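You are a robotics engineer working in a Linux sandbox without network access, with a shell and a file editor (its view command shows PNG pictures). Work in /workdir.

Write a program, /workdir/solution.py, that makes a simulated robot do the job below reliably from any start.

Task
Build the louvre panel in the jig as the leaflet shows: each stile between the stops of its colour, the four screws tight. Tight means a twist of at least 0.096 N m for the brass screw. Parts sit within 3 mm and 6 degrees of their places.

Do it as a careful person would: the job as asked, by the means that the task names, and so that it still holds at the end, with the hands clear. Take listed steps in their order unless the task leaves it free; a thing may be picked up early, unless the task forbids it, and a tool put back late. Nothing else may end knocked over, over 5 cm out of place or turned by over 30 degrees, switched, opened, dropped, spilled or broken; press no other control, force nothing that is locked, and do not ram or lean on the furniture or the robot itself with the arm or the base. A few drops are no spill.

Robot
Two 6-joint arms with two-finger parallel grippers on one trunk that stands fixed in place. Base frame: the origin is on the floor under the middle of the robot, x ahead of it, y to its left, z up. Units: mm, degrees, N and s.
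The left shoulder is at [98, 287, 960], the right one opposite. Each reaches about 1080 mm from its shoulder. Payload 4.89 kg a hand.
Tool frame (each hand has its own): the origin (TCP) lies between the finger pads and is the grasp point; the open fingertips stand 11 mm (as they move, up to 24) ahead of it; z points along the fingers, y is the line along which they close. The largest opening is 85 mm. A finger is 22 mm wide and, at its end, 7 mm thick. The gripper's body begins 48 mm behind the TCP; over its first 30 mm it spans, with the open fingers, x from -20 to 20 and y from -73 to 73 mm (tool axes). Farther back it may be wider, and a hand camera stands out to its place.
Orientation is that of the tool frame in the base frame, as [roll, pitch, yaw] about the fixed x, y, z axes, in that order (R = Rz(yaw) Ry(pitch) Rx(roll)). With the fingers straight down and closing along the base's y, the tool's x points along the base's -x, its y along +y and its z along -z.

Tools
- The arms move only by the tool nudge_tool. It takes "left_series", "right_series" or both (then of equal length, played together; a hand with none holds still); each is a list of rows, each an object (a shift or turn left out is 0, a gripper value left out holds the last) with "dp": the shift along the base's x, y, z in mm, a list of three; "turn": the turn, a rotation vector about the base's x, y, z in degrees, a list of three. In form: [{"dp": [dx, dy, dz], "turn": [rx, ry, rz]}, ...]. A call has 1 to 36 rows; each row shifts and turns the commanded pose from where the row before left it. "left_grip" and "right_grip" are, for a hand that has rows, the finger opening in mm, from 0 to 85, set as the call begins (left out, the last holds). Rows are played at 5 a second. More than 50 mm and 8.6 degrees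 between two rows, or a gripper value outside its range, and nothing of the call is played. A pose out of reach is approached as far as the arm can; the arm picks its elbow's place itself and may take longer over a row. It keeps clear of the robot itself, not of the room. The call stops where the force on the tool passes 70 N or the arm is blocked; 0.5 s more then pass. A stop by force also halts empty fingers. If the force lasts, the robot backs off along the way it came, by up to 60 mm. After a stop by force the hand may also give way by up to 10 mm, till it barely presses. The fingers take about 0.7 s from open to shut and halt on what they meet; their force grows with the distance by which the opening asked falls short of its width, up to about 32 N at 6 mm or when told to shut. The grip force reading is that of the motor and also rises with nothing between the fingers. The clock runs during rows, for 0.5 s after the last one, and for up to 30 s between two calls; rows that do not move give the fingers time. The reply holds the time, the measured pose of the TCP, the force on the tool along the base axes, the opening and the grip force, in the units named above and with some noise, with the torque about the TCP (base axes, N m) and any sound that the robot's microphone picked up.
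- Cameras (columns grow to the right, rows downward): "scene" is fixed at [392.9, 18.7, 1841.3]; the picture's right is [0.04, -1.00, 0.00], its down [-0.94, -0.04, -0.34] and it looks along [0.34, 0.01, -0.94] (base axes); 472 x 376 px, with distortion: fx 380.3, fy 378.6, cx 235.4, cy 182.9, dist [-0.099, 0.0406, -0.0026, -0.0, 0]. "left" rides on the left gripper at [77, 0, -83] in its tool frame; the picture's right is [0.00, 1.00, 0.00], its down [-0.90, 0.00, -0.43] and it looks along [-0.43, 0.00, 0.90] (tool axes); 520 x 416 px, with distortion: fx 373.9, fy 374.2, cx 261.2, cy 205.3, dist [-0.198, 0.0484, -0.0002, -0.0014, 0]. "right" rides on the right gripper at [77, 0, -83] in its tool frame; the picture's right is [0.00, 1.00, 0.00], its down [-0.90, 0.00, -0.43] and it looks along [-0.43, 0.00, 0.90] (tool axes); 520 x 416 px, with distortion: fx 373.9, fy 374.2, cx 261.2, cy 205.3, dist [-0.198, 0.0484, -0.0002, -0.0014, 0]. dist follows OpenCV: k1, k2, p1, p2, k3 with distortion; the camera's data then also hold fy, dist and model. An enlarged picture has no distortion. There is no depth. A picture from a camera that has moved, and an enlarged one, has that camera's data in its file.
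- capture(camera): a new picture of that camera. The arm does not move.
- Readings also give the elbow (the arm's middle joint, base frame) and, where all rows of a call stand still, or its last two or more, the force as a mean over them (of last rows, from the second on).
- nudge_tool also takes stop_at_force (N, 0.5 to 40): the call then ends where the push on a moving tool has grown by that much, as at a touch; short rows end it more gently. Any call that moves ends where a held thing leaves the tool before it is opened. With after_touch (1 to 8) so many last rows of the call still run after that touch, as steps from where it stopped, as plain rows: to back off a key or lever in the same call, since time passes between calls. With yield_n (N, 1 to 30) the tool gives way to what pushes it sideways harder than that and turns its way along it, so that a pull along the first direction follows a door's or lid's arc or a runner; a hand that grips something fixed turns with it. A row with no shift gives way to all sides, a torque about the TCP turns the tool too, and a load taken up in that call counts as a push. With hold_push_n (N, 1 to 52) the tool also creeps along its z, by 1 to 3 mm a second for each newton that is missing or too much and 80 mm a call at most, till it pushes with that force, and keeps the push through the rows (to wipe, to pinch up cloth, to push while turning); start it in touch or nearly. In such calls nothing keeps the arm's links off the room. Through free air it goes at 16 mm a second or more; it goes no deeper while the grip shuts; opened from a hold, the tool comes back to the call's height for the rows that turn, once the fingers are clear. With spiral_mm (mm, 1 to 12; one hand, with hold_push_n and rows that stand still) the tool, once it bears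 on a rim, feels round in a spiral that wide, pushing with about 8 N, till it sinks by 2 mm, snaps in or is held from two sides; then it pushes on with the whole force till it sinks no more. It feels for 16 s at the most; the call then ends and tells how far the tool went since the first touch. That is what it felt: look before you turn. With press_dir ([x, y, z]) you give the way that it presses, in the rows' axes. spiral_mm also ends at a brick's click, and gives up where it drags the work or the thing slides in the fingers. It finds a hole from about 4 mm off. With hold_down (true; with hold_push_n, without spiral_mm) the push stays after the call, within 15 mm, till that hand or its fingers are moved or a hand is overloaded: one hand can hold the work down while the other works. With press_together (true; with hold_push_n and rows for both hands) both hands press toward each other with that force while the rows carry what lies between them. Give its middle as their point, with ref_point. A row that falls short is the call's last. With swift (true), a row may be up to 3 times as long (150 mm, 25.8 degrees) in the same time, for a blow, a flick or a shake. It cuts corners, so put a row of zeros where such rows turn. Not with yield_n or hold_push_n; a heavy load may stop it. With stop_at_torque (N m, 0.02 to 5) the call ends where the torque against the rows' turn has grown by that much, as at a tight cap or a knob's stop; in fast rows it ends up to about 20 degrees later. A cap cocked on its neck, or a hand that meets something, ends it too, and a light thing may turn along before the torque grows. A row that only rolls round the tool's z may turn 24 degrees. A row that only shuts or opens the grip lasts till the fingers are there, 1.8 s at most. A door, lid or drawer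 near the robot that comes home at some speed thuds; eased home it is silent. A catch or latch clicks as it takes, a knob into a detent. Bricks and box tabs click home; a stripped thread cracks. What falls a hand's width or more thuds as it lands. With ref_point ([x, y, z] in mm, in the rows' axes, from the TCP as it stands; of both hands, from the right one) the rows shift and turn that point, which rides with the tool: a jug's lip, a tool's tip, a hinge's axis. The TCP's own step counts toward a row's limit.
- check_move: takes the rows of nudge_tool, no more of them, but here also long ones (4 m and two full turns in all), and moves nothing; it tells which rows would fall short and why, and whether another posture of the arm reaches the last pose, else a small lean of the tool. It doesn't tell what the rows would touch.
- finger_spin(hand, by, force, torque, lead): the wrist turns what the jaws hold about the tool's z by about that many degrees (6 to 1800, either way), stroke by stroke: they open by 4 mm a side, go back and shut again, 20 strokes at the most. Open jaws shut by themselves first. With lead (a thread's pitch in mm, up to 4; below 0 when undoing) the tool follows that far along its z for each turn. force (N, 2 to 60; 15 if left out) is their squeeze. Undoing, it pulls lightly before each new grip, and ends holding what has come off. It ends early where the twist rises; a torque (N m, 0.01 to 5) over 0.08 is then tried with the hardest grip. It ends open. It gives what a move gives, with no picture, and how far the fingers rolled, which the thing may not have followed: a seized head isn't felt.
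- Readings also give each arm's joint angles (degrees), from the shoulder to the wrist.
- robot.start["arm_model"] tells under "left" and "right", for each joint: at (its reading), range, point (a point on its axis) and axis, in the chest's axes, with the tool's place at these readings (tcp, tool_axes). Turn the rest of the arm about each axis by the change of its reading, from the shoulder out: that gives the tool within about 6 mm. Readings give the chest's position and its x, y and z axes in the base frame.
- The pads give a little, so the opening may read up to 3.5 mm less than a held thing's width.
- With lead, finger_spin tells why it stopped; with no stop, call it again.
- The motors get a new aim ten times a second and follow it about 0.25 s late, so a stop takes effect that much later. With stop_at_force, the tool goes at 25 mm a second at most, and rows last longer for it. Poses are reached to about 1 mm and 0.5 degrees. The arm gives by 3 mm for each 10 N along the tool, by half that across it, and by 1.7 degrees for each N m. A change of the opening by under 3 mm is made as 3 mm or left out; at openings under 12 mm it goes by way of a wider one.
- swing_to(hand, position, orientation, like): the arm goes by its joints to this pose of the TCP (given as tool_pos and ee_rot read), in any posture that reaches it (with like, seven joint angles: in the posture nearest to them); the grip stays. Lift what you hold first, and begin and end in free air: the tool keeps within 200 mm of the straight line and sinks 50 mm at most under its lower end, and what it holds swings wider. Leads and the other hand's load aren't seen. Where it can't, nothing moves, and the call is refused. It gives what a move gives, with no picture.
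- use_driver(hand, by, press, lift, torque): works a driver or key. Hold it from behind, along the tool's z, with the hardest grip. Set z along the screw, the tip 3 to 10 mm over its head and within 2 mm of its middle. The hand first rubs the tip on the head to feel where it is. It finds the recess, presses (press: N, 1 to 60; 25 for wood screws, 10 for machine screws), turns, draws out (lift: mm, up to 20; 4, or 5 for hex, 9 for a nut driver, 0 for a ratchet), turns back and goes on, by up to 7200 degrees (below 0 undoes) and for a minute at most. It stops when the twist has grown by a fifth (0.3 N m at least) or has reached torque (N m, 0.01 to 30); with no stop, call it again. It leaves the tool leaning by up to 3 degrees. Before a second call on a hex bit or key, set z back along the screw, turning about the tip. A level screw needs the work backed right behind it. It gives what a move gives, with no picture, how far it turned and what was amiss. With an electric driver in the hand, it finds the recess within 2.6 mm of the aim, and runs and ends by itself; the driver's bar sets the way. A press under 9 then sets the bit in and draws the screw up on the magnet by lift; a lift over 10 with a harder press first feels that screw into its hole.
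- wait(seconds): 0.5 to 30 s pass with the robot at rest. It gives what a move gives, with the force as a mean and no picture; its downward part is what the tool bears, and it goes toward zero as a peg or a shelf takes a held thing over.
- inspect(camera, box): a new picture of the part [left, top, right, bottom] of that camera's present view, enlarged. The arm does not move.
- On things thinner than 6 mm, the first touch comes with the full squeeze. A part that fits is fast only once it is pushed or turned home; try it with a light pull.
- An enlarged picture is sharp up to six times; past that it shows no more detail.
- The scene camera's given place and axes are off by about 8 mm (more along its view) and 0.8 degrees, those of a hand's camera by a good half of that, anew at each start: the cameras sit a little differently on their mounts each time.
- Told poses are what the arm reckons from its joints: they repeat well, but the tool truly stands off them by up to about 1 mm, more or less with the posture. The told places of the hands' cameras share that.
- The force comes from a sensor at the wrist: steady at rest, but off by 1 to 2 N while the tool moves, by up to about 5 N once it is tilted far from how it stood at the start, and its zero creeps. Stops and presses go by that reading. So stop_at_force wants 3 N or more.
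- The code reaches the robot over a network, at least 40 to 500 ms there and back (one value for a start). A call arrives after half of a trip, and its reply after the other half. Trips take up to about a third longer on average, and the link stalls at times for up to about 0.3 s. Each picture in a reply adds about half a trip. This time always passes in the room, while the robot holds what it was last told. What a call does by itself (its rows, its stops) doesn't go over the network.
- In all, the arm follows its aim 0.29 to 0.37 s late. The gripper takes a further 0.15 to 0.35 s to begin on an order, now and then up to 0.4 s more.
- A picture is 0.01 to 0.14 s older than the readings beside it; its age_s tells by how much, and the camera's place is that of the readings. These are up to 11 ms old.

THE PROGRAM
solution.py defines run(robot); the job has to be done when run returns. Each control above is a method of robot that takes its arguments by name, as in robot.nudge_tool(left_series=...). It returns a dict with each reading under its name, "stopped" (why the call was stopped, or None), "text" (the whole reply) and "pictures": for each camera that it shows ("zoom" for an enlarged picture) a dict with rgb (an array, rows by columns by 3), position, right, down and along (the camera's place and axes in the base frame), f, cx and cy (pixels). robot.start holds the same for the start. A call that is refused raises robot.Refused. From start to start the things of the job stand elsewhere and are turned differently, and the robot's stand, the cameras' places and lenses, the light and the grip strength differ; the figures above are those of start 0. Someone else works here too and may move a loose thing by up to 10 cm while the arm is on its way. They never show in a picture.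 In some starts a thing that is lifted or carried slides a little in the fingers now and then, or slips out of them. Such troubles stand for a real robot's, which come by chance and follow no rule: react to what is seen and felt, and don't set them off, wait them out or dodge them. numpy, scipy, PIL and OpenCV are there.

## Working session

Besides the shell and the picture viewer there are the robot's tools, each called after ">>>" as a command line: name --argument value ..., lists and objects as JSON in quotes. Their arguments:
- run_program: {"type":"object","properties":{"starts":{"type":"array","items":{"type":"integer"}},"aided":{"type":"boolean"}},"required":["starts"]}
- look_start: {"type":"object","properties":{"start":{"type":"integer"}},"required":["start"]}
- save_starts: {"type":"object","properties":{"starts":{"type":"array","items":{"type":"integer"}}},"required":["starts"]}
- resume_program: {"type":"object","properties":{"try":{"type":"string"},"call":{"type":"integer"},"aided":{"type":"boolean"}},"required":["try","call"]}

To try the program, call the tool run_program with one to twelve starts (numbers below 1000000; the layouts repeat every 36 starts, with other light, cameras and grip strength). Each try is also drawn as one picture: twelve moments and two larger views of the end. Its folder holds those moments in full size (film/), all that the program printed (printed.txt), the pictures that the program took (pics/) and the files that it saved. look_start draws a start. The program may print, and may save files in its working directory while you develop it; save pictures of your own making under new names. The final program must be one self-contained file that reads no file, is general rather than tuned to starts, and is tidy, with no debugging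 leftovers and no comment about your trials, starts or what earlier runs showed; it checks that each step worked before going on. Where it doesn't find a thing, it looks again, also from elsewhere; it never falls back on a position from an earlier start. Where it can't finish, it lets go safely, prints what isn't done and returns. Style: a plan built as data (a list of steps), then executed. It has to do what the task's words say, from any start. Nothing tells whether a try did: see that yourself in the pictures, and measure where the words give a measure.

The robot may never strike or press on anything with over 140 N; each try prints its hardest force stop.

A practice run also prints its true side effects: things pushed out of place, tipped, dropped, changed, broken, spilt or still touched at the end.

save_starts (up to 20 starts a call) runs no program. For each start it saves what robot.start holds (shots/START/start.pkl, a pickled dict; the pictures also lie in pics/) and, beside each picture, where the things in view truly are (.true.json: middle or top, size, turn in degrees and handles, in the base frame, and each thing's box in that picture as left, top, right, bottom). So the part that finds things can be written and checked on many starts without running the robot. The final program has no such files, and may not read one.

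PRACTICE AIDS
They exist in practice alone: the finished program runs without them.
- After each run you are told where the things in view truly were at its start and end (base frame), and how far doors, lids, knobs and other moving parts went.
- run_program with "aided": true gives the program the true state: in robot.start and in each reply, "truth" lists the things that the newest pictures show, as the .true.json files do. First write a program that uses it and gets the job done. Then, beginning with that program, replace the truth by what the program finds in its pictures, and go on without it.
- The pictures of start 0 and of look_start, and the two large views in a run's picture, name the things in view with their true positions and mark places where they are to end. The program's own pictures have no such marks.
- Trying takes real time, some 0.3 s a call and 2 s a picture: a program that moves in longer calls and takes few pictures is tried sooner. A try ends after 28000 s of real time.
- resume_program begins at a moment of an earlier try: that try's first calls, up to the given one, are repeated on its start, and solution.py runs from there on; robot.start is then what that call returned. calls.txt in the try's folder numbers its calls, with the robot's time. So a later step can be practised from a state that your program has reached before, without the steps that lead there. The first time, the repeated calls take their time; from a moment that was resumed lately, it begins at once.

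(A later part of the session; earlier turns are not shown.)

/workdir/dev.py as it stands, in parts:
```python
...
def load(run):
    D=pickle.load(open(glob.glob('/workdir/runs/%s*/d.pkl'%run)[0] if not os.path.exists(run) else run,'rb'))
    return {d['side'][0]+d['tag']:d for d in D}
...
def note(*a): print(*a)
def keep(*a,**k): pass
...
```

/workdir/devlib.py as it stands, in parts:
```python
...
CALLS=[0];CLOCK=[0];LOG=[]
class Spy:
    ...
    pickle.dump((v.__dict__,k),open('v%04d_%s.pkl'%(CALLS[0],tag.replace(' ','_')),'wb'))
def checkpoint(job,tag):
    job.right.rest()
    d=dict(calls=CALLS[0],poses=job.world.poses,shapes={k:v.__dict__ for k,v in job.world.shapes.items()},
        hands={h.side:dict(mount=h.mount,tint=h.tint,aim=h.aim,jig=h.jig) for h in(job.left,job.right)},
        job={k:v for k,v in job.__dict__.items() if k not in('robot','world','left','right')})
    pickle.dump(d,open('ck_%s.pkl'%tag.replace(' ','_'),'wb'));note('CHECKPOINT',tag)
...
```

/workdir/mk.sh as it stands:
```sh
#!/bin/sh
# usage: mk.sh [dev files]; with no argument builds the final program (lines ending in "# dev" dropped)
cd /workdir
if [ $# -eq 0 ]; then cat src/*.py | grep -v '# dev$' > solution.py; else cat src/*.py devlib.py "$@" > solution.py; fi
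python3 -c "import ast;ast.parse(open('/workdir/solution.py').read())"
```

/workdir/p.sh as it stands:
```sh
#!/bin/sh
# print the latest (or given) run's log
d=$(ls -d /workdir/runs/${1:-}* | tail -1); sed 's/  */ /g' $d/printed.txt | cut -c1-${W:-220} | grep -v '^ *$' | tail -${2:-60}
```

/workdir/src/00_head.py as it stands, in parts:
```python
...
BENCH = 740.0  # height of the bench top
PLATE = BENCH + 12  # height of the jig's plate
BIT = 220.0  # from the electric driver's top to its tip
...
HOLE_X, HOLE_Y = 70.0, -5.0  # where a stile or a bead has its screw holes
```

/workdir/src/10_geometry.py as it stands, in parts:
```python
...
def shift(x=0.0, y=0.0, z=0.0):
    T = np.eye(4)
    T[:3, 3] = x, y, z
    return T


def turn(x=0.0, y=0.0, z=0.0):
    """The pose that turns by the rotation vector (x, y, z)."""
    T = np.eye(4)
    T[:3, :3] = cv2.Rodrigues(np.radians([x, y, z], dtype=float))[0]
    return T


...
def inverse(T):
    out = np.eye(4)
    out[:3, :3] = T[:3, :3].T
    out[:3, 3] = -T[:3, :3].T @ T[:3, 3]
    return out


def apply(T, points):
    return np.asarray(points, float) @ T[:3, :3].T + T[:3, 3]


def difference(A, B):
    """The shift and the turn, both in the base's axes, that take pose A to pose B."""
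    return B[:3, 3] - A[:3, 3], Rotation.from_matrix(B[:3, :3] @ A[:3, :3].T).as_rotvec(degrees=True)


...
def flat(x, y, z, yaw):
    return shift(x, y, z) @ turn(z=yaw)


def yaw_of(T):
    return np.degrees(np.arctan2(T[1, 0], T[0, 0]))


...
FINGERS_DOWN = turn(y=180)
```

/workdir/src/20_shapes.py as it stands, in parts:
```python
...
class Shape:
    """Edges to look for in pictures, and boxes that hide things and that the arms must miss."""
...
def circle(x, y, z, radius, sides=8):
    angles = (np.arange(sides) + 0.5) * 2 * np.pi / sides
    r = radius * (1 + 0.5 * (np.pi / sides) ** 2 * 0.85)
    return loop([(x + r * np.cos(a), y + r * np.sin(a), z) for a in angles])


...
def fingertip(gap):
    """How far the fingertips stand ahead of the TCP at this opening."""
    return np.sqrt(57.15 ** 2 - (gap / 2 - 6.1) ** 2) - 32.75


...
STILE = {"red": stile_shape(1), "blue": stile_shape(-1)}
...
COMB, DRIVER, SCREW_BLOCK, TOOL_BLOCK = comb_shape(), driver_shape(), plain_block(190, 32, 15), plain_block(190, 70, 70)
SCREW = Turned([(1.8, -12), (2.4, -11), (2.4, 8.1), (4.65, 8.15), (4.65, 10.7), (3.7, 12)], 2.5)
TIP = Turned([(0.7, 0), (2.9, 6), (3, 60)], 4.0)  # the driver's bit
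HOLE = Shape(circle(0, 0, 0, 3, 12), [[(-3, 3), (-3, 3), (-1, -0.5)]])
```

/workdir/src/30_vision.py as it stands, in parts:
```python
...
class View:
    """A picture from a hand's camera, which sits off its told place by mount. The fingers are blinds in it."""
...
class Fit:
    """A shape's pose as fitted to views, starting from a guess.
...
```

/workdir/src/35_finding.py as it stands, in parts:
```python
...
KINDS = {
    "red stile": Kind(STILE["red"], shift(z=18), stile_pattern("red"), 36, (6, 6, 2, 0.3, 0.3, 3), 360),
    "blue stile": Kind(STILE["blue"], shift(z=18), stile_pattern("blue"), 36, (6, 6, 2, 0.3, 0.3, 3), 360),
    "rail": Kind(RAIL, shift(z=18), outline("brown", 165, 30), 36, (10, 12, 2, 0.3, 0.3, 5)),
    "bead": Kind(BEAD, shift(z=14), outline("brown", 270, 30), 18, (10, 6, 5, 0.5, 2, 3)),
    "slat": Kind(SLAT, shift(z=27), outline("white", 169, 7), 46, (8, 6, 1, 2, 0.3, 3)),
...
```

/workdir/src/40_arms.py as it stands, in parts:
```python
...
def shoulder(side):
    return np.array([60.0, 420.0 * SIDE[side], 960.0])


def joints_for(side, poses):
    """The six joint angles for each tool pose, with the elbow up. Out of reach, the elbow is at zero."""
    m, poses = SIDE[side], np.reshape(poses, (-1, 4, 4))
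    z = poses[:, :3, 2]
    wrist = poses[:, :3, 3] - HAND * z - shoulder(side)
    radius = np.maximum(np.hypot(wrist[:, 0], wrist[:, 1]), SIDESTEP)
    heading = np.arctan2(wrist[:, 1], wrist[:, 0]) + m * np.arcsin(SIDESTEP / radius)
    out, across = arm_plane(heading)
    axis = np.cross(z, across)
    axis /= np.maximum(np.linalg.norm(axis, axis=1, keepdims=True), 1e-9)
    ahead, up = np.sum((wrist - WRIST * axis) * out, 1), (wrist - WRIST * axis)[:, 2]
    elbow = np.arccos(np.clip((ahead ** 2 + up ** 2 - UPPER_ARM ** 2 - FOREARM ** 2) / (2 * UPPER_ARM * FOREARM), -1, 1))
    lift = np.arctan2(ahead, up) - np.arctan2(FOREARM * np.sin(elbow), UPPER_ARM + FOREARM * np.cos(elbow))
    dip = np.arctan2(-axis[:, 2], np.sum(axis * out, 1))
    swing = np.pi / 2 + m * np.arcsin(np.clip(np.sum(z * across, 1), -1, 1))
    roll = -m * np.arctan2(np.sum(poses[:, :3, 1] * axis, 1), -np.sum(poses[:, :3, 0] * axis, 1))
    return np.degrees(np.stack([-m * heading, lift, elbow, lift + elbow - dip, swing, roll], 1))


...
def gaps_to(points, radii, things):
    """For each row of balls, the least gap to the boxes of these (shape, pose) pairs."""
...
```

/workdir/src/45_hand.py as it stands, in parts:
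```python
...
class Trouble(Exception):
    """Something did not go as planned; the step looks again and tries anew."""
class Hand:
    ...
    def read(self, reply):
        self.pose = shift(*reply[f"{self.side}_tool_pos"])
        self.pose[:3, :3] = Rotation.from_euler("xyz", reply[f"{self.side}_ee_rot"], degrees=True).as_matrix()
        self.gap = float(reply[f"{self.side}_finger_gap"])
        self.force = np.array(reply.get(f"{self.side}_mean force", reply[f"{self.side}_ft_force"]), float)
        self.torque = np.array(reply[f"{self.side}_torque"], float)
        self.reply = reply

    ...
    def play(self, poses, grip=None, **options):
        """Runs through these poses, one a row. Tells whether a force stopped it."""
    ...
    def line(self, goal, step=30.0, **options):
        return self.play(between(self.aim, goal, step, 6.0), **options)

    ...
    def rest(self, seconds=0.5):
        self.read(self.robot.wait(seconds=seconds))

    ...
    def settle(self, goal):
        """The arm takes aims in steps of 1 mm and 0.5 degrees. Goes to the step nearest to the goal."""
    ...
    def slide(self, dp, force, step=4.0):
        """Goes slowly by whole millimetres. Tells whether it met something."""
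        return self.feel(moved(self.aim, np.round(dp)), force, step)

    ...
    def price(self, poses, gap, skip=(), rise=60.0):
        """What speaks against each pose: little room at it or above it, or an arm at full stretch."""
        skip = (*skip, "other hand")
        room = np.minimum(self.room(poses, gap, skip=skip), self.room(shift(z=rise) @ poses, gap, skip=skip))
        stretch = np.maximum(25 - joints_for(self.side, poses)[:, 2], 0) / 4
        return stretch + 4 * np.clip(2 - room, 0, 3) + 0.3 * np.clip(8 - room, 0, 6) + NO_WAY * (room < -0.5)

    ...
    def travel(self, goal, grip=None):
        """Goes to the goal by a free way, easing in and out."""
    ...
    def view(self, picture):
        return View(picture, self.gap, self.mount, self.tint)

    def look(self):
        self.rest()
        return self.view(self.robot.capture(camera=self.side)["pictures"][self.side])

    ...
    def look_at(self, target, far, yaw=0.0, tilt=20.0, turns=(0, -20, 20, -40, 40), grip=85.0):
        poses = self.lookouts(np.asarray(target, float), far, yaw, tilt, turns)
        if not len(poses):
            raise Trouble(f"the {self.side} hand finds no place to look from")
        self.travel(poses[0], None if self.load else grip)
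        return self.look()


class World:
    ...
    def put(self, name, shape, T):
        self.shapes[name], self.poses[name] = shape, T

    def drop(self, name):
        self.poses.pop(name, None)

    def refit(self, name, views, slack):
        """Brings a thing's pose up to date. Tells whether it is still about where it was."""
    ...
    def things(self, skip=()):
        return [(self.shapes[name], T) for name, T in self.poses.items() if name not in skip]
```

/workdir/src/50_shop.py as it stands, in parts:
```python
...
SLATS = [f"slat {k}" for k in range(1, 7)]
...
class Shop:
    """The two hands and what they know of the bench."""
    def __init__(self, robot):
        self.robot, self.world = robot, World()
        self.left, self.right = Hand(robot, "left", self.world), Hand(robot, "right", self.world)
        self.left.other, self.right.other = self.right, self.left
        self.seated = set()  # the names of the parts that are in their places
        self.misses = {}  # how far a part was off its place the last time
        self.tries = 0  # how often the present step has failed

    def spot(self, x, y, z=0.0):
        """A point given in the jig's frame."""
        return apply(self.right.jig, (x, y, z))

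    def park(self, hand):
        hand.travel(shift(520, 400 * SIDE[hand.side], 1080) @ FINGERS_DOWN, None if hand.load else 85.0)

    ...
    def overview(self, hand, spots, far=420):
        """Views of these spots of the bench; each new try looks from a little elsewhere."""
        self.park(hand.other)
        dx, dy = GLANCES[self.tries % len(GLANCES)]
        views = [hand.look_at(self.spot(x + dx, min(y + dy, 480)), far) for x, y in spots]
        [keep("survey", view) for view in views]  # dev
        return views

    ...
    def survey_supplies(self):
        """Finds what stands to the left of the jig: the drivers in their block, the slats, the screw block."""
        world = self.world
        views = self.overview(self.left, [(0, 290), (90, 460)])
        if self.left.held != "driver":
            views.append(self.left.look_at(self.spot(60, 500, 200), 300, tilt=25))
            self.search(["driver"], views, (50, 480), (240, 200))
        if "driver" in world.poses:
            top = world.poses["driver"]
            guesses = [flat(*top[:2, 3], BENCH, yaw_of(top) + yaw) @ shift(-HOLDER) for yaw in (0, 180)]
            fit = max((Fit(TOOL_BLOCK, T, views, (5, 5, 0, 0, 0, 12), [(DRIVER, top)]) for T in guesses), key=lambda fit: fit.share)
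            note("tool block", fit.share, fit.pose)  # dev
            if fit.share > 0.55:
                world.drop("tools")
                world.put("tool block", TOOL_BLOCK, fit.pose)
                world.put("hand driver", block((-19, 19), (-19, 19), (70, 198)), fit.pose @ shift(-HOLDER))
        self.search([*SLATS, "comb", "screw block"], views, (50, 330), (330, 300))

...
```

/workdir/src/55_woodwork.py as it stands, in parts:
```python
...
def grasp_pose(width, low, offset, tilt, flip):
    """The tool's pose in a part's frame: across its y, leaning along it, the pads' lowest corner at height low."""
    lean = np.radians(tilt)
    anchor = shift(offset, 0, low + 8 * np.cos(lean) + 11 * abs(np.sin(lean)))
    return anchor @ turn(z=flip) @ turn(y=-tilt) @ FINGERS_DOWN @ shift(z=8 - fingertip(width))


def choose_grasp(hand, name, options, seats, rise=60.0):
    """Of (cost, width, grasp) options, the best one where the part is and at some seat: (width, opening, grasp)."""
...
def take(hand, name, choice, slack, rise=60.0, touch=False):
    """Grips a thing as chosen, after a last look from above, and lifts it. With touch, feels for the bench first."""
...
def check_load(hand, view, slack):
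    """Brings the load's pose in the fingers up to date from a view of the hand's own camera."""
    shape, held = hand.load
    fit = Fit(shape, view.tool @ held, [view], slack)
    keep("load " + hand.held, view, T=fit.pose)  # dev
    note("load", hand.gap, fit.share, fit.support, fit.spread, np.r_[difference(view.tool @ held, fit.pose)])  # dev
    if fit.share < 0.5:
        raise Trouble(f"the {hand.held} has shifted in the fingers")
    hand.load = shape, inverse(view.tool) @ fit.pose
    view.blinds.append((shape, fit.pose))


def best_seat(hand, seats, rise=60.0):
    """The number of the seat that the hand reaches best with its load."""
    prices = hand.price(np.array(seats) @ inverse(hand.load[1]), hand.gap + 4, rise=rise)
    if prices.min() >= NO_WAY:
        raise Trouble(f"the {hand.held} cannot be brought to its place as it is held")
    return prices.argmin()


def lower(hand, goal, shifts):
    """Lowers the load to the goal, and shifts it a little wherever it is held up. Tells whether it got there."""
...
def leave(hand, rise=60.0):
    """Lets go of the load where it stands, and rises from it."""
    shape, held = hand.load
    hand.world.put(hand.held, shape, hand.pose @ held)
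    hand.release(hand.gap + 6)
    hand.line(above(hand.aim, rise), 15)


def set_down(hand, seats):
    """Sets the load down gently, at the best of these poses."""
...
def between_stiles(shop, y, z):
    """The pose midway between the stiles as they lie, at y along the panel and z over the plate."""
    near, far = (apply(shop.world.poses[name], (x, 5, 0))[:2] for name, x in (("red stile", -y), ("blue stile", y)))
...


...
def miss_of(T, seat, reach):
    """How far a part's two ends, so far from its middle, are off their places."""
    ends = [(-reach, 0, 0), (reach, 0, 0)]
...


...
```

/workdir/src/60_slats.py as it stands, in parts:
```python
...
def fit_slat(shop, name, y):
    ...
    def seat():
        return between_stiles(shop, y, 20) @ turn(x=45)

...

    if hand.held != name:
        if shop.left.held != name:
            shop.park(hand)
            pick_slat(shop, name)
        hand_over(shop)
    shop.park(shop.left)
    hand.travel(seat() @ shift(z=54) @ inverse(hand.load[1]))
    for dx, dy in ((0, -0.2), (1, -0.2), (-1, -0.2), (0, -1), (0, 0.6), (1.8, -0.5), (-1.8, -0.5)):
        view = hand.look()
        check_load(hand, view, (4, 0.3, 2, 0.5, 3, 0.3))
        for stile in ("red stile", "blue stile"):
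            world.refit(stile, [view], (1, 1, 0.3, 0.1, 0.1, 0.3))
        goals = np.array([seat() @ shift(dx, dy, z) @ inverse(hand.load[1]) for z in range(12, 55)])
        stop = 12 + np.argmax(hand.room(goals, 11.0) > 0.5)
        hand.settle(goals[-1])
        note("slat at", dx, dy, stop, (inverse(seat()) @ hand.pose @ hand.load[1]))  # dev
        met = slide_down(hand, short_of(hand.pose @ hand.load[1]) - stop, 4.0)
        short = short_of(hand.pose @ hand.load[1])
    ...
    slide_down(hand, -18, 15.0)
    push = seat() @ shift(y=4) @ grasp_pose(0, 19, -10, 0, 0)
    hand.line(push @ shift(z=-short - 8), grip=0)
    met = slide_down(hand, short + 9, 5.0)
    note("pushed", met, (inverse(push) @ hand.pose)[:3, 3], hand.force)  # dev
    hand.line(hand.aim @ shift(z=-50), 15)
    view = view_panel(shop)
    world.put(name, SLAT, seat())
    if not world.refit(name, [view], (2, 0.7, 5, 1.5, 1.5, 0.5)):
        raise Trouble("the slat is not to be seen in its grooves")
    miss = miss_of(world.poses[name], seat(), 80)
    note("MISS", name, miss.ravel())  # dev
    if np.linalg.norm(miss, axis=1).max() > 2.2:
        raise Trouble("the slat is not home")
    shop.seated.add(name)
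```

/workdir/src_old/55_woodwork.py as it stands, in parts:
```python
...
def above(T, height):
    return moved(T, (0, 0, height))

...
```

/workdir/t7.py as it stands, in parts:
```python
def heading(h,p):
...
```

View /workdir/pics/s.png

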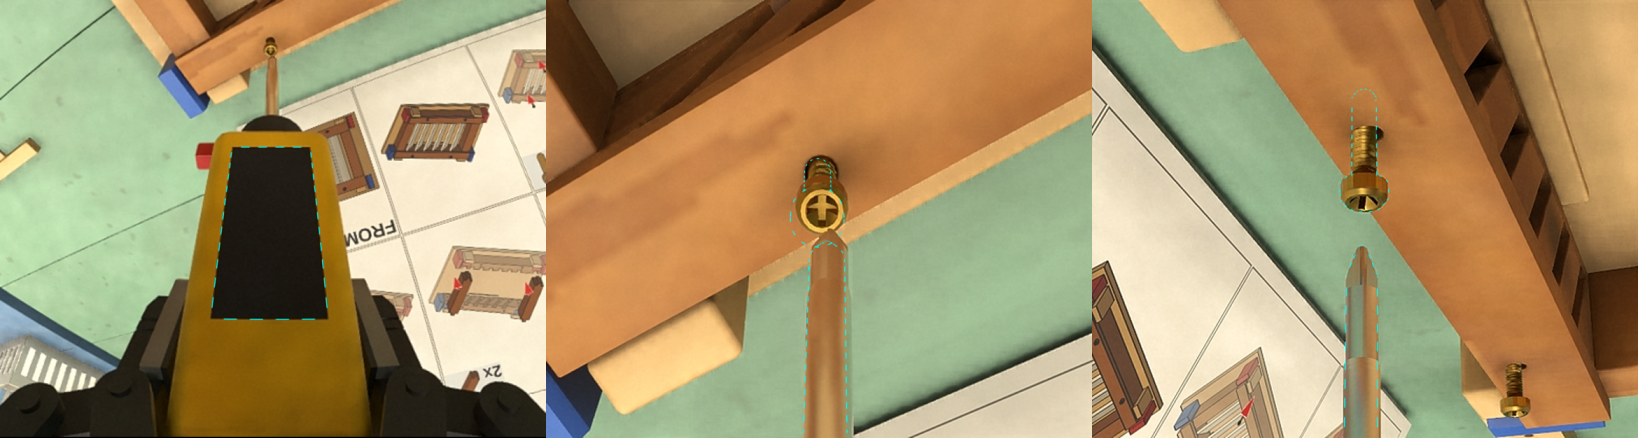

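```bash
cd /workdir && W=170 ./p.sh 018 24; python3 - <<'E'
import re
def sub(f,a,b,n=1):
    s=open(f).read();assert s.count(a)>=1,(f,a);open(f,'w').write(s.replace(a,b) if n==0 else s.replace(a,b,n))
sub('src/60_slats.py','between_stiles(shop, y, 20)','between_stiles(shop, y, 19)')
sub('src/60_slats.py','((0, -0.2), (1, -0.2), (-1, -0.2), (0, -1), (0, 0.6), (1.8, -0.5), (-1.8, -0.5))','((0, -0.5), (0, -1.3), (1, -0.5), (-1, -0.5), (0, 0.4), (1.8, -0.8), (-1.8, -0.8))')
sub('src/60_slats.py','(4, 0.3, 2, 0.5, 3, 0.3)','(4, 0.3, 0.7, 0.5, 3, 0.3)')
sub('src/60_slats.py','(2, 0.7, 5, 1.5, 1.5, 0.5)','(2, 0.7, 5, 1.5, 1.5, 0.5)')
sub('src/60_slats.py','''    miss = miss_of(world.poses[name], seat(), 80)
    note("MISS", name, miss.ravel())  # dev
    if np.linalg.norm(miss, axis=1).max() > 2.2:''','''    miss = miss_of(world.poses[name], seat(), 80)
    note("MISS", name, miss.ravel())  # dev
    if miss[:, 2].max() > 1.8 or np.linalg.norm(miss, axis=1).max() > 3.5:''')
sub('src/45_hand.py','''        return View(picture, self.gap, self.mount, self.tint)
''','''        view = View(picture, self.gap, self.mount, self.tint)
        if self.load:
            view.blinds.append((self.load[0], view.tool @ self.load[1]))
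        return view
''')
sub('src/55_woodwork.py','    view.blinds.append((shape, fit.pose))','    view.blinds[1] = shape, fit.pose')
sub('src/20_shapes.py','''HOLE = Shape(circle(0, 0, 0, 3, 12), [[(-3, 3), (-3, 3), (-1, -0.5)]])''','''HOLE, SOCKET = (Shape(circle(0, 0, 0, r, 12), [[(-r, r), (-r, r), (-1, -0.5)]]) for r in (3, 5.2))  # in a bead, in the tool block''')
sub('src/40_arms.py','''def joints_for(side''','''def heading(side, point):
    """The direction in which an arm reaches out to a point."""
    return np.degrees(np.arctan2(*(point[:2] - shoulder(side)[:2])[::-1]))


def joints_for(side''')
s=open('src/40_arms.py').read()
a,b=s.split('def joints_for(side')
b=b.replace('heading','bearing');open('src/40_arms.py','w').write(a+'def joints_for(side'+b)
E
cat > src/70_screws.py <<'E'
# ---------------------------------------------------------------- screws
# The left hand stands each screw in its hole, holding it by the head.

SCREWS = [f"screw {k}" for k in range(1, 5)]
BEAD_TOP = PLATE + 44
STARTED, DRIVEN = BEAD_TOP + 3, BEAD_TOP - 8  # the height of a screw's middle, stood in its hole and tight
SCREW_SPOTS = [(120, 230), (150, 420), (-40, 260), (-40, 450), (220, 120), (0, 0), (-60, -200)]  # where to look for loose ones


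def head_grasp(lean, offset, depth):
    """The tool's pose in a screw's frame, with the head so far off the pads' middle and so deep between them."""
    return shift(z=10) @ turn(y=-lean) @ FINGERS_DOWN @ shift(-offset, 0, depth - fingertip(9))


LYING_GRASP = head_grasp(23, -8, 3.5)


def facing(point, z, turns):
    """Upright poses over a point, turned by these angles from the left arm's heading."""
    return [flat(*point[:2], z, heading("left", point) + yaw) for yaw in turns]


def look_down_at(shop, point, far):
    return shop.left.look_at(point, far, heading("left", point), 10)


def standing_screws(shop):
    world = shop.world
    if shop.tries or "screw block" not in world.poses:
        shop.survey_supplies()
    if "screw block" not in world.poses:
        return []
    view = shop.left.look_at(apply(world.poses["screw block"], (0, 0, 15)), 220, tilt=20)
    keep("block", view)  # dev
    if not world.refit("screw block", [view], (4, 4, 0, 0, 0, 2)):
        raise Trouble("the screw block is not where it was")
    fits = [Fit(SCREW, world.poses["screw block"] @ shift(x, 0, 16), [view], (1.5, 1.5, 0, 1, 1, 0), world.things())
            for x in (-75, -25, 25, 75)]
    note("standing", np.array([fit.share for fit in fits]))  # dev
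    return [facing(fit.pose[:3, 3], BENCH + 16, [0])[0] for fit in fits if fit.share > 0.75]


def screw_lying_near(shop, point):
    """The pose of the screw that lies within a few cm of a point, from close by; None if there is none."""
    kind, others = KINDS["screw"], shop.world.things(skip=("bench", "leaflet", "wall", "tools"))
    view = look_down_at(shop, point, 170)
    keep("lying", view)  # dev
    fits = [kind.fit(T, [view], others) for score, T in kind.guesses([view], point, (35, 35), 2, others) if score > 0.3]
    best = max(fits, key=lambda fit: fit.share, default=None)
    note("lying", *([best.share, best.pose] if best else []))  # dev
    return best.pose if best and best.share > 0.8 else None


def lying_screw(shop):
    kind, others = KINDS["screw"], shop.world.things(skip=("bench", "wall", "tools"))
    for x, y in SCREW_SPOTS:
        view, = shop.overview(shop.left, [(x, y)], 300)
        guesses = [T for score, T in kind.guesses([view], shop.spot(x, y), (220, 220), 6, others) if score > 0.35]
        fits = sorted((kind.fit(T, [view], others) for T in guesses), key=lambda fit: -fit.share)
        note("loose", [(round(fit.share, 2), *fit.pose[:2, 3].round()) for fit in fits])  # dev
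        for fit in fits[:3]:
            T = screw_lying_near(shop, fit.pose[:3, 3]) if fit.share > 0.75 else None
            if T is not None:
                return T
    raise Trouble("no screw is to be seen")


def handy_rests(shop):
    """Free places on the bench where a screw would lie with its head toward the left arm."""
    spots = [shop.spot(x, y) for x in range(-120, 81, 40) for y in range(200, 481, 40)]
    rests = np.array([facing(spot, BENCH, [180])[0] @ KINDS["screw"].rest for spot in spots])
    room = gaps_to(rests[:, None, :3, 3], np.zeros(1), shop.world.things(skip=("bench",)))
    prices = shop.left.price(rests @ LYING_GRASP, 19.0, ("bench",), 30.0) + 0.1 * np.maximum(60 - room, 0)
    return list(rests[np.argsort(prices)[:4]])


def lay_handy(shop, name):
    """Lays a screw that cannot be taken by its head where it can."""
    hand, rests = shop.left, handy_rests(shop)
    level = turn(y=-83)
    options = [(abs(tilt) / 10 + extra, width, level @ turn(z=yaw) @ grasp_pose(width, -2.4, offset, tilt, flip))
               for width, yaw, offsets, extra in ((9.0, 0, (4, 10, 16), 0), (24.0, 90, (-5, 0, 5), 2))
               for offset in offsets for flip in (0, 180) for tilt in range(-48, 49, 8)]
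    take(hand, name, choose_grasp(hand, name, options, rests, 30.0), (0, 1.5, 1.5, 5, 0, 0), 30.0, touch=True)
    set_down(hand, rests)


def pick_screw(shop, name, seats):
    hand, world = shop.left, shop.world
    for other in set(SCREWS) - shop.seated:
        world.drop(other)
    standing = standing_screws(shop) if shop.block_in_use or shop.tries else []
    shop.block_in_use = len(standing) > 1
    if standing:
        world.put(name, SCREW, standing[0])
        options = [(abs(lean - 15) / 8 + abs(yaw) / 30, 9.0, turn(z=yaw) @ head_grasp(lean, 3, 4.5))
                   for lean in (10, 16, 22, 28, 34) for yaw in (0, -25, 25, -50, 50)]
        return take(hand, name, choose_grasp(hand, name, options, seats, 30.0), (2, 2, 0, 1, 1, 0), 30.0)
    T = lying_screw(shop)
    for _ in range(2):
        world.put(name, SCREW, T)
        options = [(abs(lean - 23) / 4, 9.0, head_grasp(lean, -8, 3.5)) for lean in (23, 27, 31, 35)]
        choice = choose_grasp(hand, name, options, seats, 30.0)
        if choice is not None:
            return take(hand, name, choice, (0, 1.5, 1.5, 5, 0, 0), 30.0, touch=True)
        lay_handy(shop, name)
        T = screw_lying_near(shop, world.poses.pop(name)[:3, 3])
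        if T is None:
            break
    raise Trouble("the screw does not lie where it can be taken")


def find_hole(shop, side, end):
    hand = shop.left
    point = apply(hand.jig, (95 * side, HOLE_X * end, 44))
    view = look_down_at(shop, point, 160)
    keep("hole", view)  # dev
    fit = Fit(HOLE, shift(*point), [view], (3, 3, 0, 0, 0, 0))
    note("hole", fit.share, fit.pose[:3, 3], fit.pose[:3, 3] - point)  # dev
    if fit.share < 0.7:
        raise Trouble("the screw hole is not to be seen")
    return fit.pose[:3, 3]


def fit_screw(shop, name, side, end):
    hand, world = shop.left, shop.world
    shop.park(shop.right)
    hole = find_hole(shop, side, end)
    seats = facing(hole, STARTED, range(-45, 46, 15))
    if hand.held != name:
        pick_screw(shop, name, seats)
    seat = seats[best_seat(hand, [above(seat, 1) for seat in seats], 30.0)]
    hand.travel(above(seat, 21) @ inverse(hand.load[1]))
    for dx, dy in ((0, 0), (0, 0), (1, 0), (-1, 0), (0, 1), (0, -1), (1, 1), (-1, -1), (1, -1), (-1, 1)):
        check_load(hand, hand.look(), (1.5, 0.5, 1.5, 3, 10, 0))
        goal = seat @ shift(dx, dy) @ inverse(hand.load[1])
        hand.settle(above(goal, 14))
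        met = hand.slide((0, 0, -14), 4.0, 1.0)
        short = hand.pose[2, 3] - goal[2, 3]
        note("screw down", dx, dy, met, hand.force, np.r_[difference(goal, hand.pose)])  # dev
        if short < 2.5:
            break
        hand.line(above(hand.aim, 21 - short), 6)
    else:
        raise Trouble("the screw does not enter its hole")
    leave(hand, 30.0)
    world.put(name, SCREW, seat)
    view = hand.look()
    keep("stood", view)  # dev
    if not world.refit(name, [view], (1.5, 1.5, 0.5, 2, 2, 0)):
        world.drop(name)
        raise Trouble("the screw does not stand in its hole")
    world.put(name, SCREW, facing(world.poses[name][:3, 3], STARTED, [0])[0])
    shop.seated.add(name)


E
cat > src/80_driver.py <<'E'
# ---------------------------------------------------------------- the electric driver
# It runs while it is pushed onto a screw, until its clutch clicks.

DRIVER_SLACK = (3, 1, 4, 1, 5, 1)


def driver_seats(shop, name):
    """The driver's poses with its tip on a screw's head."""
    head = apply(shop.world.poses[name], (0, 0, 12))
    return facing(head, head[2] + BIT, [yaw + flip for yaw in range(-45, 46, 15) for flip in (0, 180)])


def pick_driver(shop):
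    hand, world = shop.left, shop.world
    if shop.tries or "driver" not in world.poses:
        shop.survey_supplies()
    if "driver" not in world.poses:
        raise Trouble("the electric driver is not to be seen")
    options = [(abs(lean - 20) / 4, 42.0, turn(z=flip) @ shift(z=-22) @ turn(y=-lean) @ FINGERS_DOWN)
               for flip in (0, 180) for lean in (16, 20, 24, 28)]
    seats = [above(seat, 2) for seat in driver_seats(shop, SCREWS[0])]
    take(hand, "driver", choose_grasp(hand, "driver", options, seats, 85.0), (3, 3, 1, 0.5, 0.5, 3), 85.0)
    shop.driver_home = above(hand.pose @ hand.load[1], -85)


def check_driver(hand):
    """Looks down the driver, and brings its pose in the fingers up to date."""
    view = hand.look()
    check_load(hand, view, DRIVER_SLACK)
    driver = view.blinds.pop()[1]
    tip = Fit(TIP, driver @ shift(z=-BIT), [view], (1, 1, 0, 0, 0, 0))
    note("tip", tip.share, (inverse(driver) @ tip.pose)[:3, 3])  # dev
    if tip.share > 0.6:
        hand.load = DRIVER, inverse(view.tool) @ tip.pose @ shift(z=BIT)
    view.blinds.append((DRIVER, view.tool @ hand.load[1]))
    return view


def tighten(shop, name):
    hand, world = shop.left, shop.world
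    if hand.held != "driver":
        pick_driver(shop)
    way = best_seat(hand, [above(seat, 2) for seat in driver_seats(shop, name)], 20.0)
    hand.travel(above(driver_seats(shop, name)[way], 22) @ inverse(hand.load[1]))
    if not world.refit(name, [check_driver(hand)], (1.5, 1.5, 0, 0, 0, 0)):
        raise Trouble("the screw is not to be seen under the driver")
    dx, dy = ((0, 0), (0, 0), (1, 0), (-1, 0), (0, 1), (0, -1))[shop.tries % 6]
    goal = driver_seats(shop, name)[way] @ shift(dx, dy) @ inverse(hand.load[1])
    hand.line(above(goal, 6), 6)
    hand.settle(above(goal, 6))
    hand.slide((0, 0, -10), 4.0, 1.0)
    idle, height, tight = hand.torque[2], np.inf, False
    while height - hand.pose[2, 3] > 1.0 and not tight:
        height = hand.pose[2, 3]
        hand.play([hand.aim] * 15, hold_push_n=10, press_dir=[0, 0, -1])
        tight = "click" in str(hand.reply.get("heard")) or abs(hand.torque[2] - idle) > 0.25
        note("drive", hand.force, hand.torque, np.r_[difference(goal, hand.pose)], hand.gap)  # dev
    sunk = apply(hand.pose @ hand.load[1], (0, 0, -BIT))[2] - 10
    hand.line(above(hand.aim, 8), 2)
    hand.line(above(hand.aim, 20), 10)
    world.poses[name][2, 3] = np.clip(sunk, DRIVEN, STARTED)
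    note("SUNK", name, tight, sunk)  # dev
    keep("driven", hand.look())  # dev
    if not tight or sunk > DRIVEN + 3:
        raise Trouble("the screw has not been driven home")


def put_driver_back(shop):
    hand = shop.left
    if hand.held != "driver":
        return
    hand.travel(above(shop.driver_home, 85) @ inverse(hand.load[1]))
    view = check_driver(hand)
    socket = Fit(SOCKET, flat(*shop.driver_home[:2, 3], BENCH + 70, 0), [view], (6, 6, 0, 0, 0, 0))
    note("socket", socket.share, socket.pose[:3, 3] - shop.driver_home[:3, 3])  # dev
    if socket.share < 0.7:
        raise Trouble("the driver's place is not to be seen")
    goal = flat(*socket.pose[:2, 3], BENCH + 226.5, yaw_of(shop.driver_home)) @ inverse(hand.load[1])
    hand.settle(above(goal, 75))
    if not lower(hand, goal, [(2, 0), (-2, 0), (0, 2), (0, -2)]):
        hand.line(above(hand.aim, 85 + goal[2, 3] - hand.pose[2, 3]), 10)
        raise Trouble("the driver does not go into its place")
    leave(hand, 70.0)


E
cat > src/90_plan.py <<'E'
# ---------------------------------------------------------------- the plan

def park_hands(shop):
    shop.park(shop.left)
    shop.park(shop.right)


PLAN = [
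    ("find the jig", Shop.set_up),
    ("find the slats, screws and tools", Shop.survey_supplies),
    ("clear the jig", clear_jig),
    ("lay the red stile", fit_woodwork, "red stile", stile_seats, -1),
    ("lay the blue stile", fit_woodwork, "blue stile", stile_seats, 1),
    ("fit the left rail", fit_woodwork, "rail 1", rail_seats, 1),
    ("fit the right rail", fit_woodwork, "rail 2", rail_seats, -1),
    *((f"slide in {name}", fit_slat, name, y) for name, y in zip(SLATS, range(80, -81, -32))),
    ("lay the far bead", fit_woodwork, "bead 1", bead_seats, 1),
    ("lay the near bead", fit_woodwork, "bead 2", bead_seats, -1),
    *((f"stand {name} in its hole", fit_screw, name, *corner) for name, corner in zip(SCREWS, itertools.product((1, -1), (-1, 1)))),
    *((f"tighten {name}", tighten, name) for name in SCREWS),
    ("put the driver back", put_driver_back),
    ("clear the hands", park_hands),
]
TRIES = 6


def recover(shop):
    """After a trouble: notices what has slipped out of a hand."""
    for hand in (shop.left, shop.right):
        hand.rest()
        if hand.held and hand.gap < 2.5:
            print(f"The {hand.held} has slipped out of the {hand.side} hand.")
            hand.held = hand.load = None


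def attempt(shop, title, action, *details):
    """Does a step, trying again after a trouble. Tells whether it is done."""
    for shop.tries in range(TRIES):
        try:
            action(shop, *details)
            return True
        except (Trouble, shop.robot.Refused) as trouble:
            print(f"{title}: {trouble}")
            note("TROUBLE", title, trouble, shop.left.reply["stopped"], shop.right.reply["stopped"])  # dev
            recover(shop)
    return False


def run(robot):
    shop = Shop(robot)
    for number, step in enumerate(PLAN):
        if not attempt(shop, *step):
            print("Not done: " + "; ".join(title for title, *_ in PLAN[number:]))
            return
    print("The panel is built.")
E
python3 - <<'E'
def sub(f,a,b):
    s=open(f).read();assert s.count(a)>=1,(f,a);open(f,'w').write(s.replace(a,b,1))
sub('/workdir/src/50_shop.py','''        self.tries = 0 ''','''        self.block_in_use = True  # whether screws are left in the screw block
        self.driver_home = None  # where the driver stood
        self.tries = 0 ''')
sub('/workdir/src/50_shop.py','''    def park(self, hand):''','''    def park(self, hand):''')
E
sed -i '$ a\\n' src/60_slats.py; tail -5 src/60_slats.py | cat -A | head
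```

```text
[202 408] hole <[873.2 -20.1 796. ] r[0. 0. 0.]> 1.00
[205 413] screw <[908.4 330.7 756. ] r[0. 0. 0.]> 0.99
[208 416] screw <[908.1 331.2 756. ] r[-0. -0. 0.]> 0.99
[209 420] False
[210 422] grip 8.80 [ 0.38 -0.96 0.19] [ 0.09 0.3 -1.2 0. -0.1 0.1 ]
[217 431] in hand 1.00 [ 0.17 -0.08 0.11 -1.05 -0.5 -0. ] [1.1 0.13 0.84 1.19 1.87 0. ] tip [873.09 -20. 808.5 ]
[217 431] hole <[873.3 -20.2 796. ] r[0. 0. 0.]> 1.00
[217 431] in hand 0.65 [-0.05 0.1 0.24 -1.47 -0.93 -0.01] [0.73 0.05 0.54 0.5 0.84 0. ] tip [872.95 -19.91 808.64]
[217 431] hole <[873.5 -20.1 796. ] r[-0. -0. 0.]> 0.91
[219 437] down False [ 0. -1.7 0.8] [-0.33 -0.02 -9.4 0.3 -0.05 0.03]
[226 443] [{'name': 'brass screw', 'centre': [873.0, -20.0, 799.0], 'size': [9.0, 9.0, 24.0], 'yaw': -120.0, 'tilt': 0, 'foot_top_z': [787.0, 811.0]}]
[229 447] hole <[872.9 120.9 796. ] r[0. 0. 0.]> 1.00
[232 452] screw <[907.5 280.9 756. ] r[0. 0. 0.]> 1.00
[236 457] screw <[907.3 280.7 756. ] r[ 0. -0. -0.]> 0.83
[237 460] False
[238 462] grip 9.20 [ 0.13 -0.52 0.2 ] [ 0.52 0.03 -0.5 -0.1 -0.1 0.18]
[244 469] in hand 1.00 [ 0.04 -0.19 0.2 -0.15 -0.25 0. ] [0.96 0.12 1.01 1.12 1.41 0. ] tip [873.11 120.83 808.2 ]
[244 469] hole <[873.2 120.8 796. ] r[-0. -0. 0.]> 1.00
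[244 469] in hand 0.67 [-0.16 0.12 0.74 0.1 -0.05 0. ] [0.64 0.05 0.65 0.4 0.58 0. ] tip [872.88 121.19 808.74]
[244 469] hole <[873.4 120.9 796. ] r[-0. -0. -0.]> 0.92
[246 475] down False [ 0.1 -3.2 2.3] [-0.02 -0.41 -9. -0.35 -0.09 0.2 ]
[253 481] [{'name': 'brass screw', 'centre': [873.0, -20.0, 799.0], 'size': [9.0, 9.0, 24.0], 'yaw': -120.0, 'tilt': 0, 'foot_top_z': [787.0, 811.0]}, {'name': 'brass scr
[254 483] CHECKPOINT two
    if miss[:, 2].max() > 1.8 or np.linalg.norm(miss, axis=1).max() > 3.5:$
        raise Trouble("the slat is not home")$
    shop.seated.add(name)$
$
$
```

```bash
cd /workdir && ls runs/022_start0 && python3 - <<'E'
s=open('devlib.py').read()
s=s[:s.index('def checkpoint')]+'''def named(s):
    for k,v in [*globals().items(),*(('STILE["%s"]'%k,v) for k,v in STILE.items())]:
        if v is s: return k
    return s.__dict__
def unnamed(v):
    if isinstance(v,str): return eval(v)
    s=Shape.__new__(Shape);s.__dict__.update(v);return s
def checkpoint(job,tag):
    d=dict(calls=CALLS[0],poses=job.world.poses,shapes={k:named(v) for k,v in job.world.shapes.items()},
        hands={h.side:dict(mount=h.mount,tint=h.tint,aim=h.aim,jig=h.jig,held=h.held,pose=h.pose,gap=h.gap,load=h.load and (named(h.load[0]),h.load[1])) for h in(job.left,job.right)},
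        job={k:v for k,v in job.__dict__.items() if k not in('robot','world','left','right')})
    pickle.dump(d,open('ck_%s.pkl'%tag,'wb'))
def restore(job,path):
    d=pickle.load(open(path,'rb'));CALLS[0]=d['calls'];job.world.poses=d['poses']
    for k,v in d['shapes'].items(): job.world.shapes[k]=unnamed(v)
    for h in(job.left,job.right):
        h.__dict__.update(d['hands'][h.side])
        if h.load: h.load=unnamed(h.load[0]),h.load[1]
    job.__dict__.update(d['job'])
def run(robot):
    shop=Shop(Spy(robot));first=0;t0=time.process_time()
    if RESUME: restore(shop,RESUME[0]);first=RESUME[1]
    try:
        for number,step in list(enumerate(PLAN))[first:LAST]:
            if number in SKIP: continue
            ok=attempt(shop,*step)
            if not ok: note('FAILED',number,step[0]);break
            shop.right.rest();checkpoint(shop,'%02d'%(number+1));note('DONE',number,step[0],'tries',shop.tries,'cpu',time.process_time()-t0)
        else: note('ALL DONE')
    except Exception: traceback.print_exc(file=__import__('sys').stdout)
    print(' '*3000)
RESUME=None;LAST=99;SKIP=()
'''
open('devlib.py','w').write(s)
E
cat > r.sh <<'E'
#!/bin/sh
# r.sh RUN STEP [extra python]: dev build that resumes RUN before plan step STEP; prints the call number. r.sh - : full dev build
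cd /workdir
if [ "$1" = "-" ]; then echo "$2" > /tmp/t.py; else
f=$(ls /workdir/runs/$1*/ck_$(printf %02d $2).pkl | tail -1)
printf "RESUME=('$f',$2)\n$3\n" > /tmp/t.py
python3 -c "import pickle;print('$f',pickle.load(open('$f','rb'))['calls'])"; fi
./mk.sh /tmp/t.py
E
chmod +x r.sh; ./r.sh -
```

```text
calls.txt
ck_supplies.pkl
film
film.png
pics
printed.txt
solution.py
v0161_survey.pkl
v0167_panel.pkl
v0172_pre_slat_1.pkl
v0175_hover_slat_1.pkl
v0185_handover.pkl
v0196_load_slat_1.pkl
v0201_load_slat_1.pkl
v0206_load_slat_1.pkl
v0211_load_slat_1.pkl
v0221_panel.pkl
```

>>> run_program --starts '[0]' --aided true

```text
start 0: the program ran to its end; ended at 476 s after 253 calls; force stops 0; side effects: none; picture: runs/023_start0/film.png
truly, at the start (base frame, mm): red-tipped stile middle [796.0, -178.0, 758.0], turned -1.0 degrees; louvre rail middle [849.0, -435.0, 758.0], turned -84.0 degrees; cover bead middle [757.0, -305.0, 754.0], turned 0.0 degrees; blue-tipped stile middle [808.0, -233.0, 758.0], turned -180.0 degrees; louvre rail middle [729.0, -519.0, 758.0], turned 80.0 degrees; cover bead middle [758.0, -367.0, 754.0], turned 0.0 degrees; louvre slat middle [724.0, 445.0, 767.0], turned -90.0 degrees; louvre slat middle [725.0, 413.0, 767.0], turned -90.0 degrees; louvre slat middle [726.0, 381.0, 767.0], turned -90.0 degrees; louvre slat middle [727.0, 349.0, 767.0], turned -90.0 degrees; louvre slat middle [728.0, 317.0, 767.0], turned -90.0 degrees; louvre slat middle [729.0, 285.0, 767.0], turned -90.0 degrees; brass screw middle [849.0, 411.0, 743.0], turned -167.0 degrees; brass screw middle [909.0, 381.0, 756.0], turned -91.0 degrees; brass screw middle [908.0, 331.0, 756.0], turned -91.0 degrees; brass screw middle [907.0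, 281.0, 756.0], turned -91.0 degrees
truly, at the end (base frame, mm): red-tipped stile middle [688.0, 50.0, 770.0], turned -90.0 degrees; louvre rail middle [849.0, -435.0, 758.0], turned -84.0 degrees; cover bead middle [757.0, -305.0, 754.0], turned 0.0 degrees; blue-tipped stile middle [868.0, 49.0, 770.0], turned -90.0 degrees; louvre rail middle [778.0, 170.0, 770.0], turned -90.0 degrees; cover bead middle [758.0, -367.0, 754.0], turned 0.0 degrees; louvre slat middle [724.0, 445.0, 767.0], turned -90.0 degrees; louvre slat middle [725.0, 413.0, 767.0], turned -90.0 degrees; louvre slat middle [726.0, 381.0, 767.0], turned -90.0 degrees; louvre slat middle [727.0, 349.0, 767.0], turned -90.0 degrees; louvre slat middle [728.0, 317.0, 767.0], turned -90.0 degrees; louvre slat middle [729.0, 285.0, 767.0], turned -90.0 degrees; brass screw middle [849.0, 411.0, 743.0], turned -167.0 degrees; brass screw middle [909.0, 381.0, 756.0], turned -91.0 degrees; brass screw middle [908.0, 331.0, 756.0], turned -91.0 degrees; brass screw middle [907.0, 281.0, 756.0], turned -91.0 degrees
```

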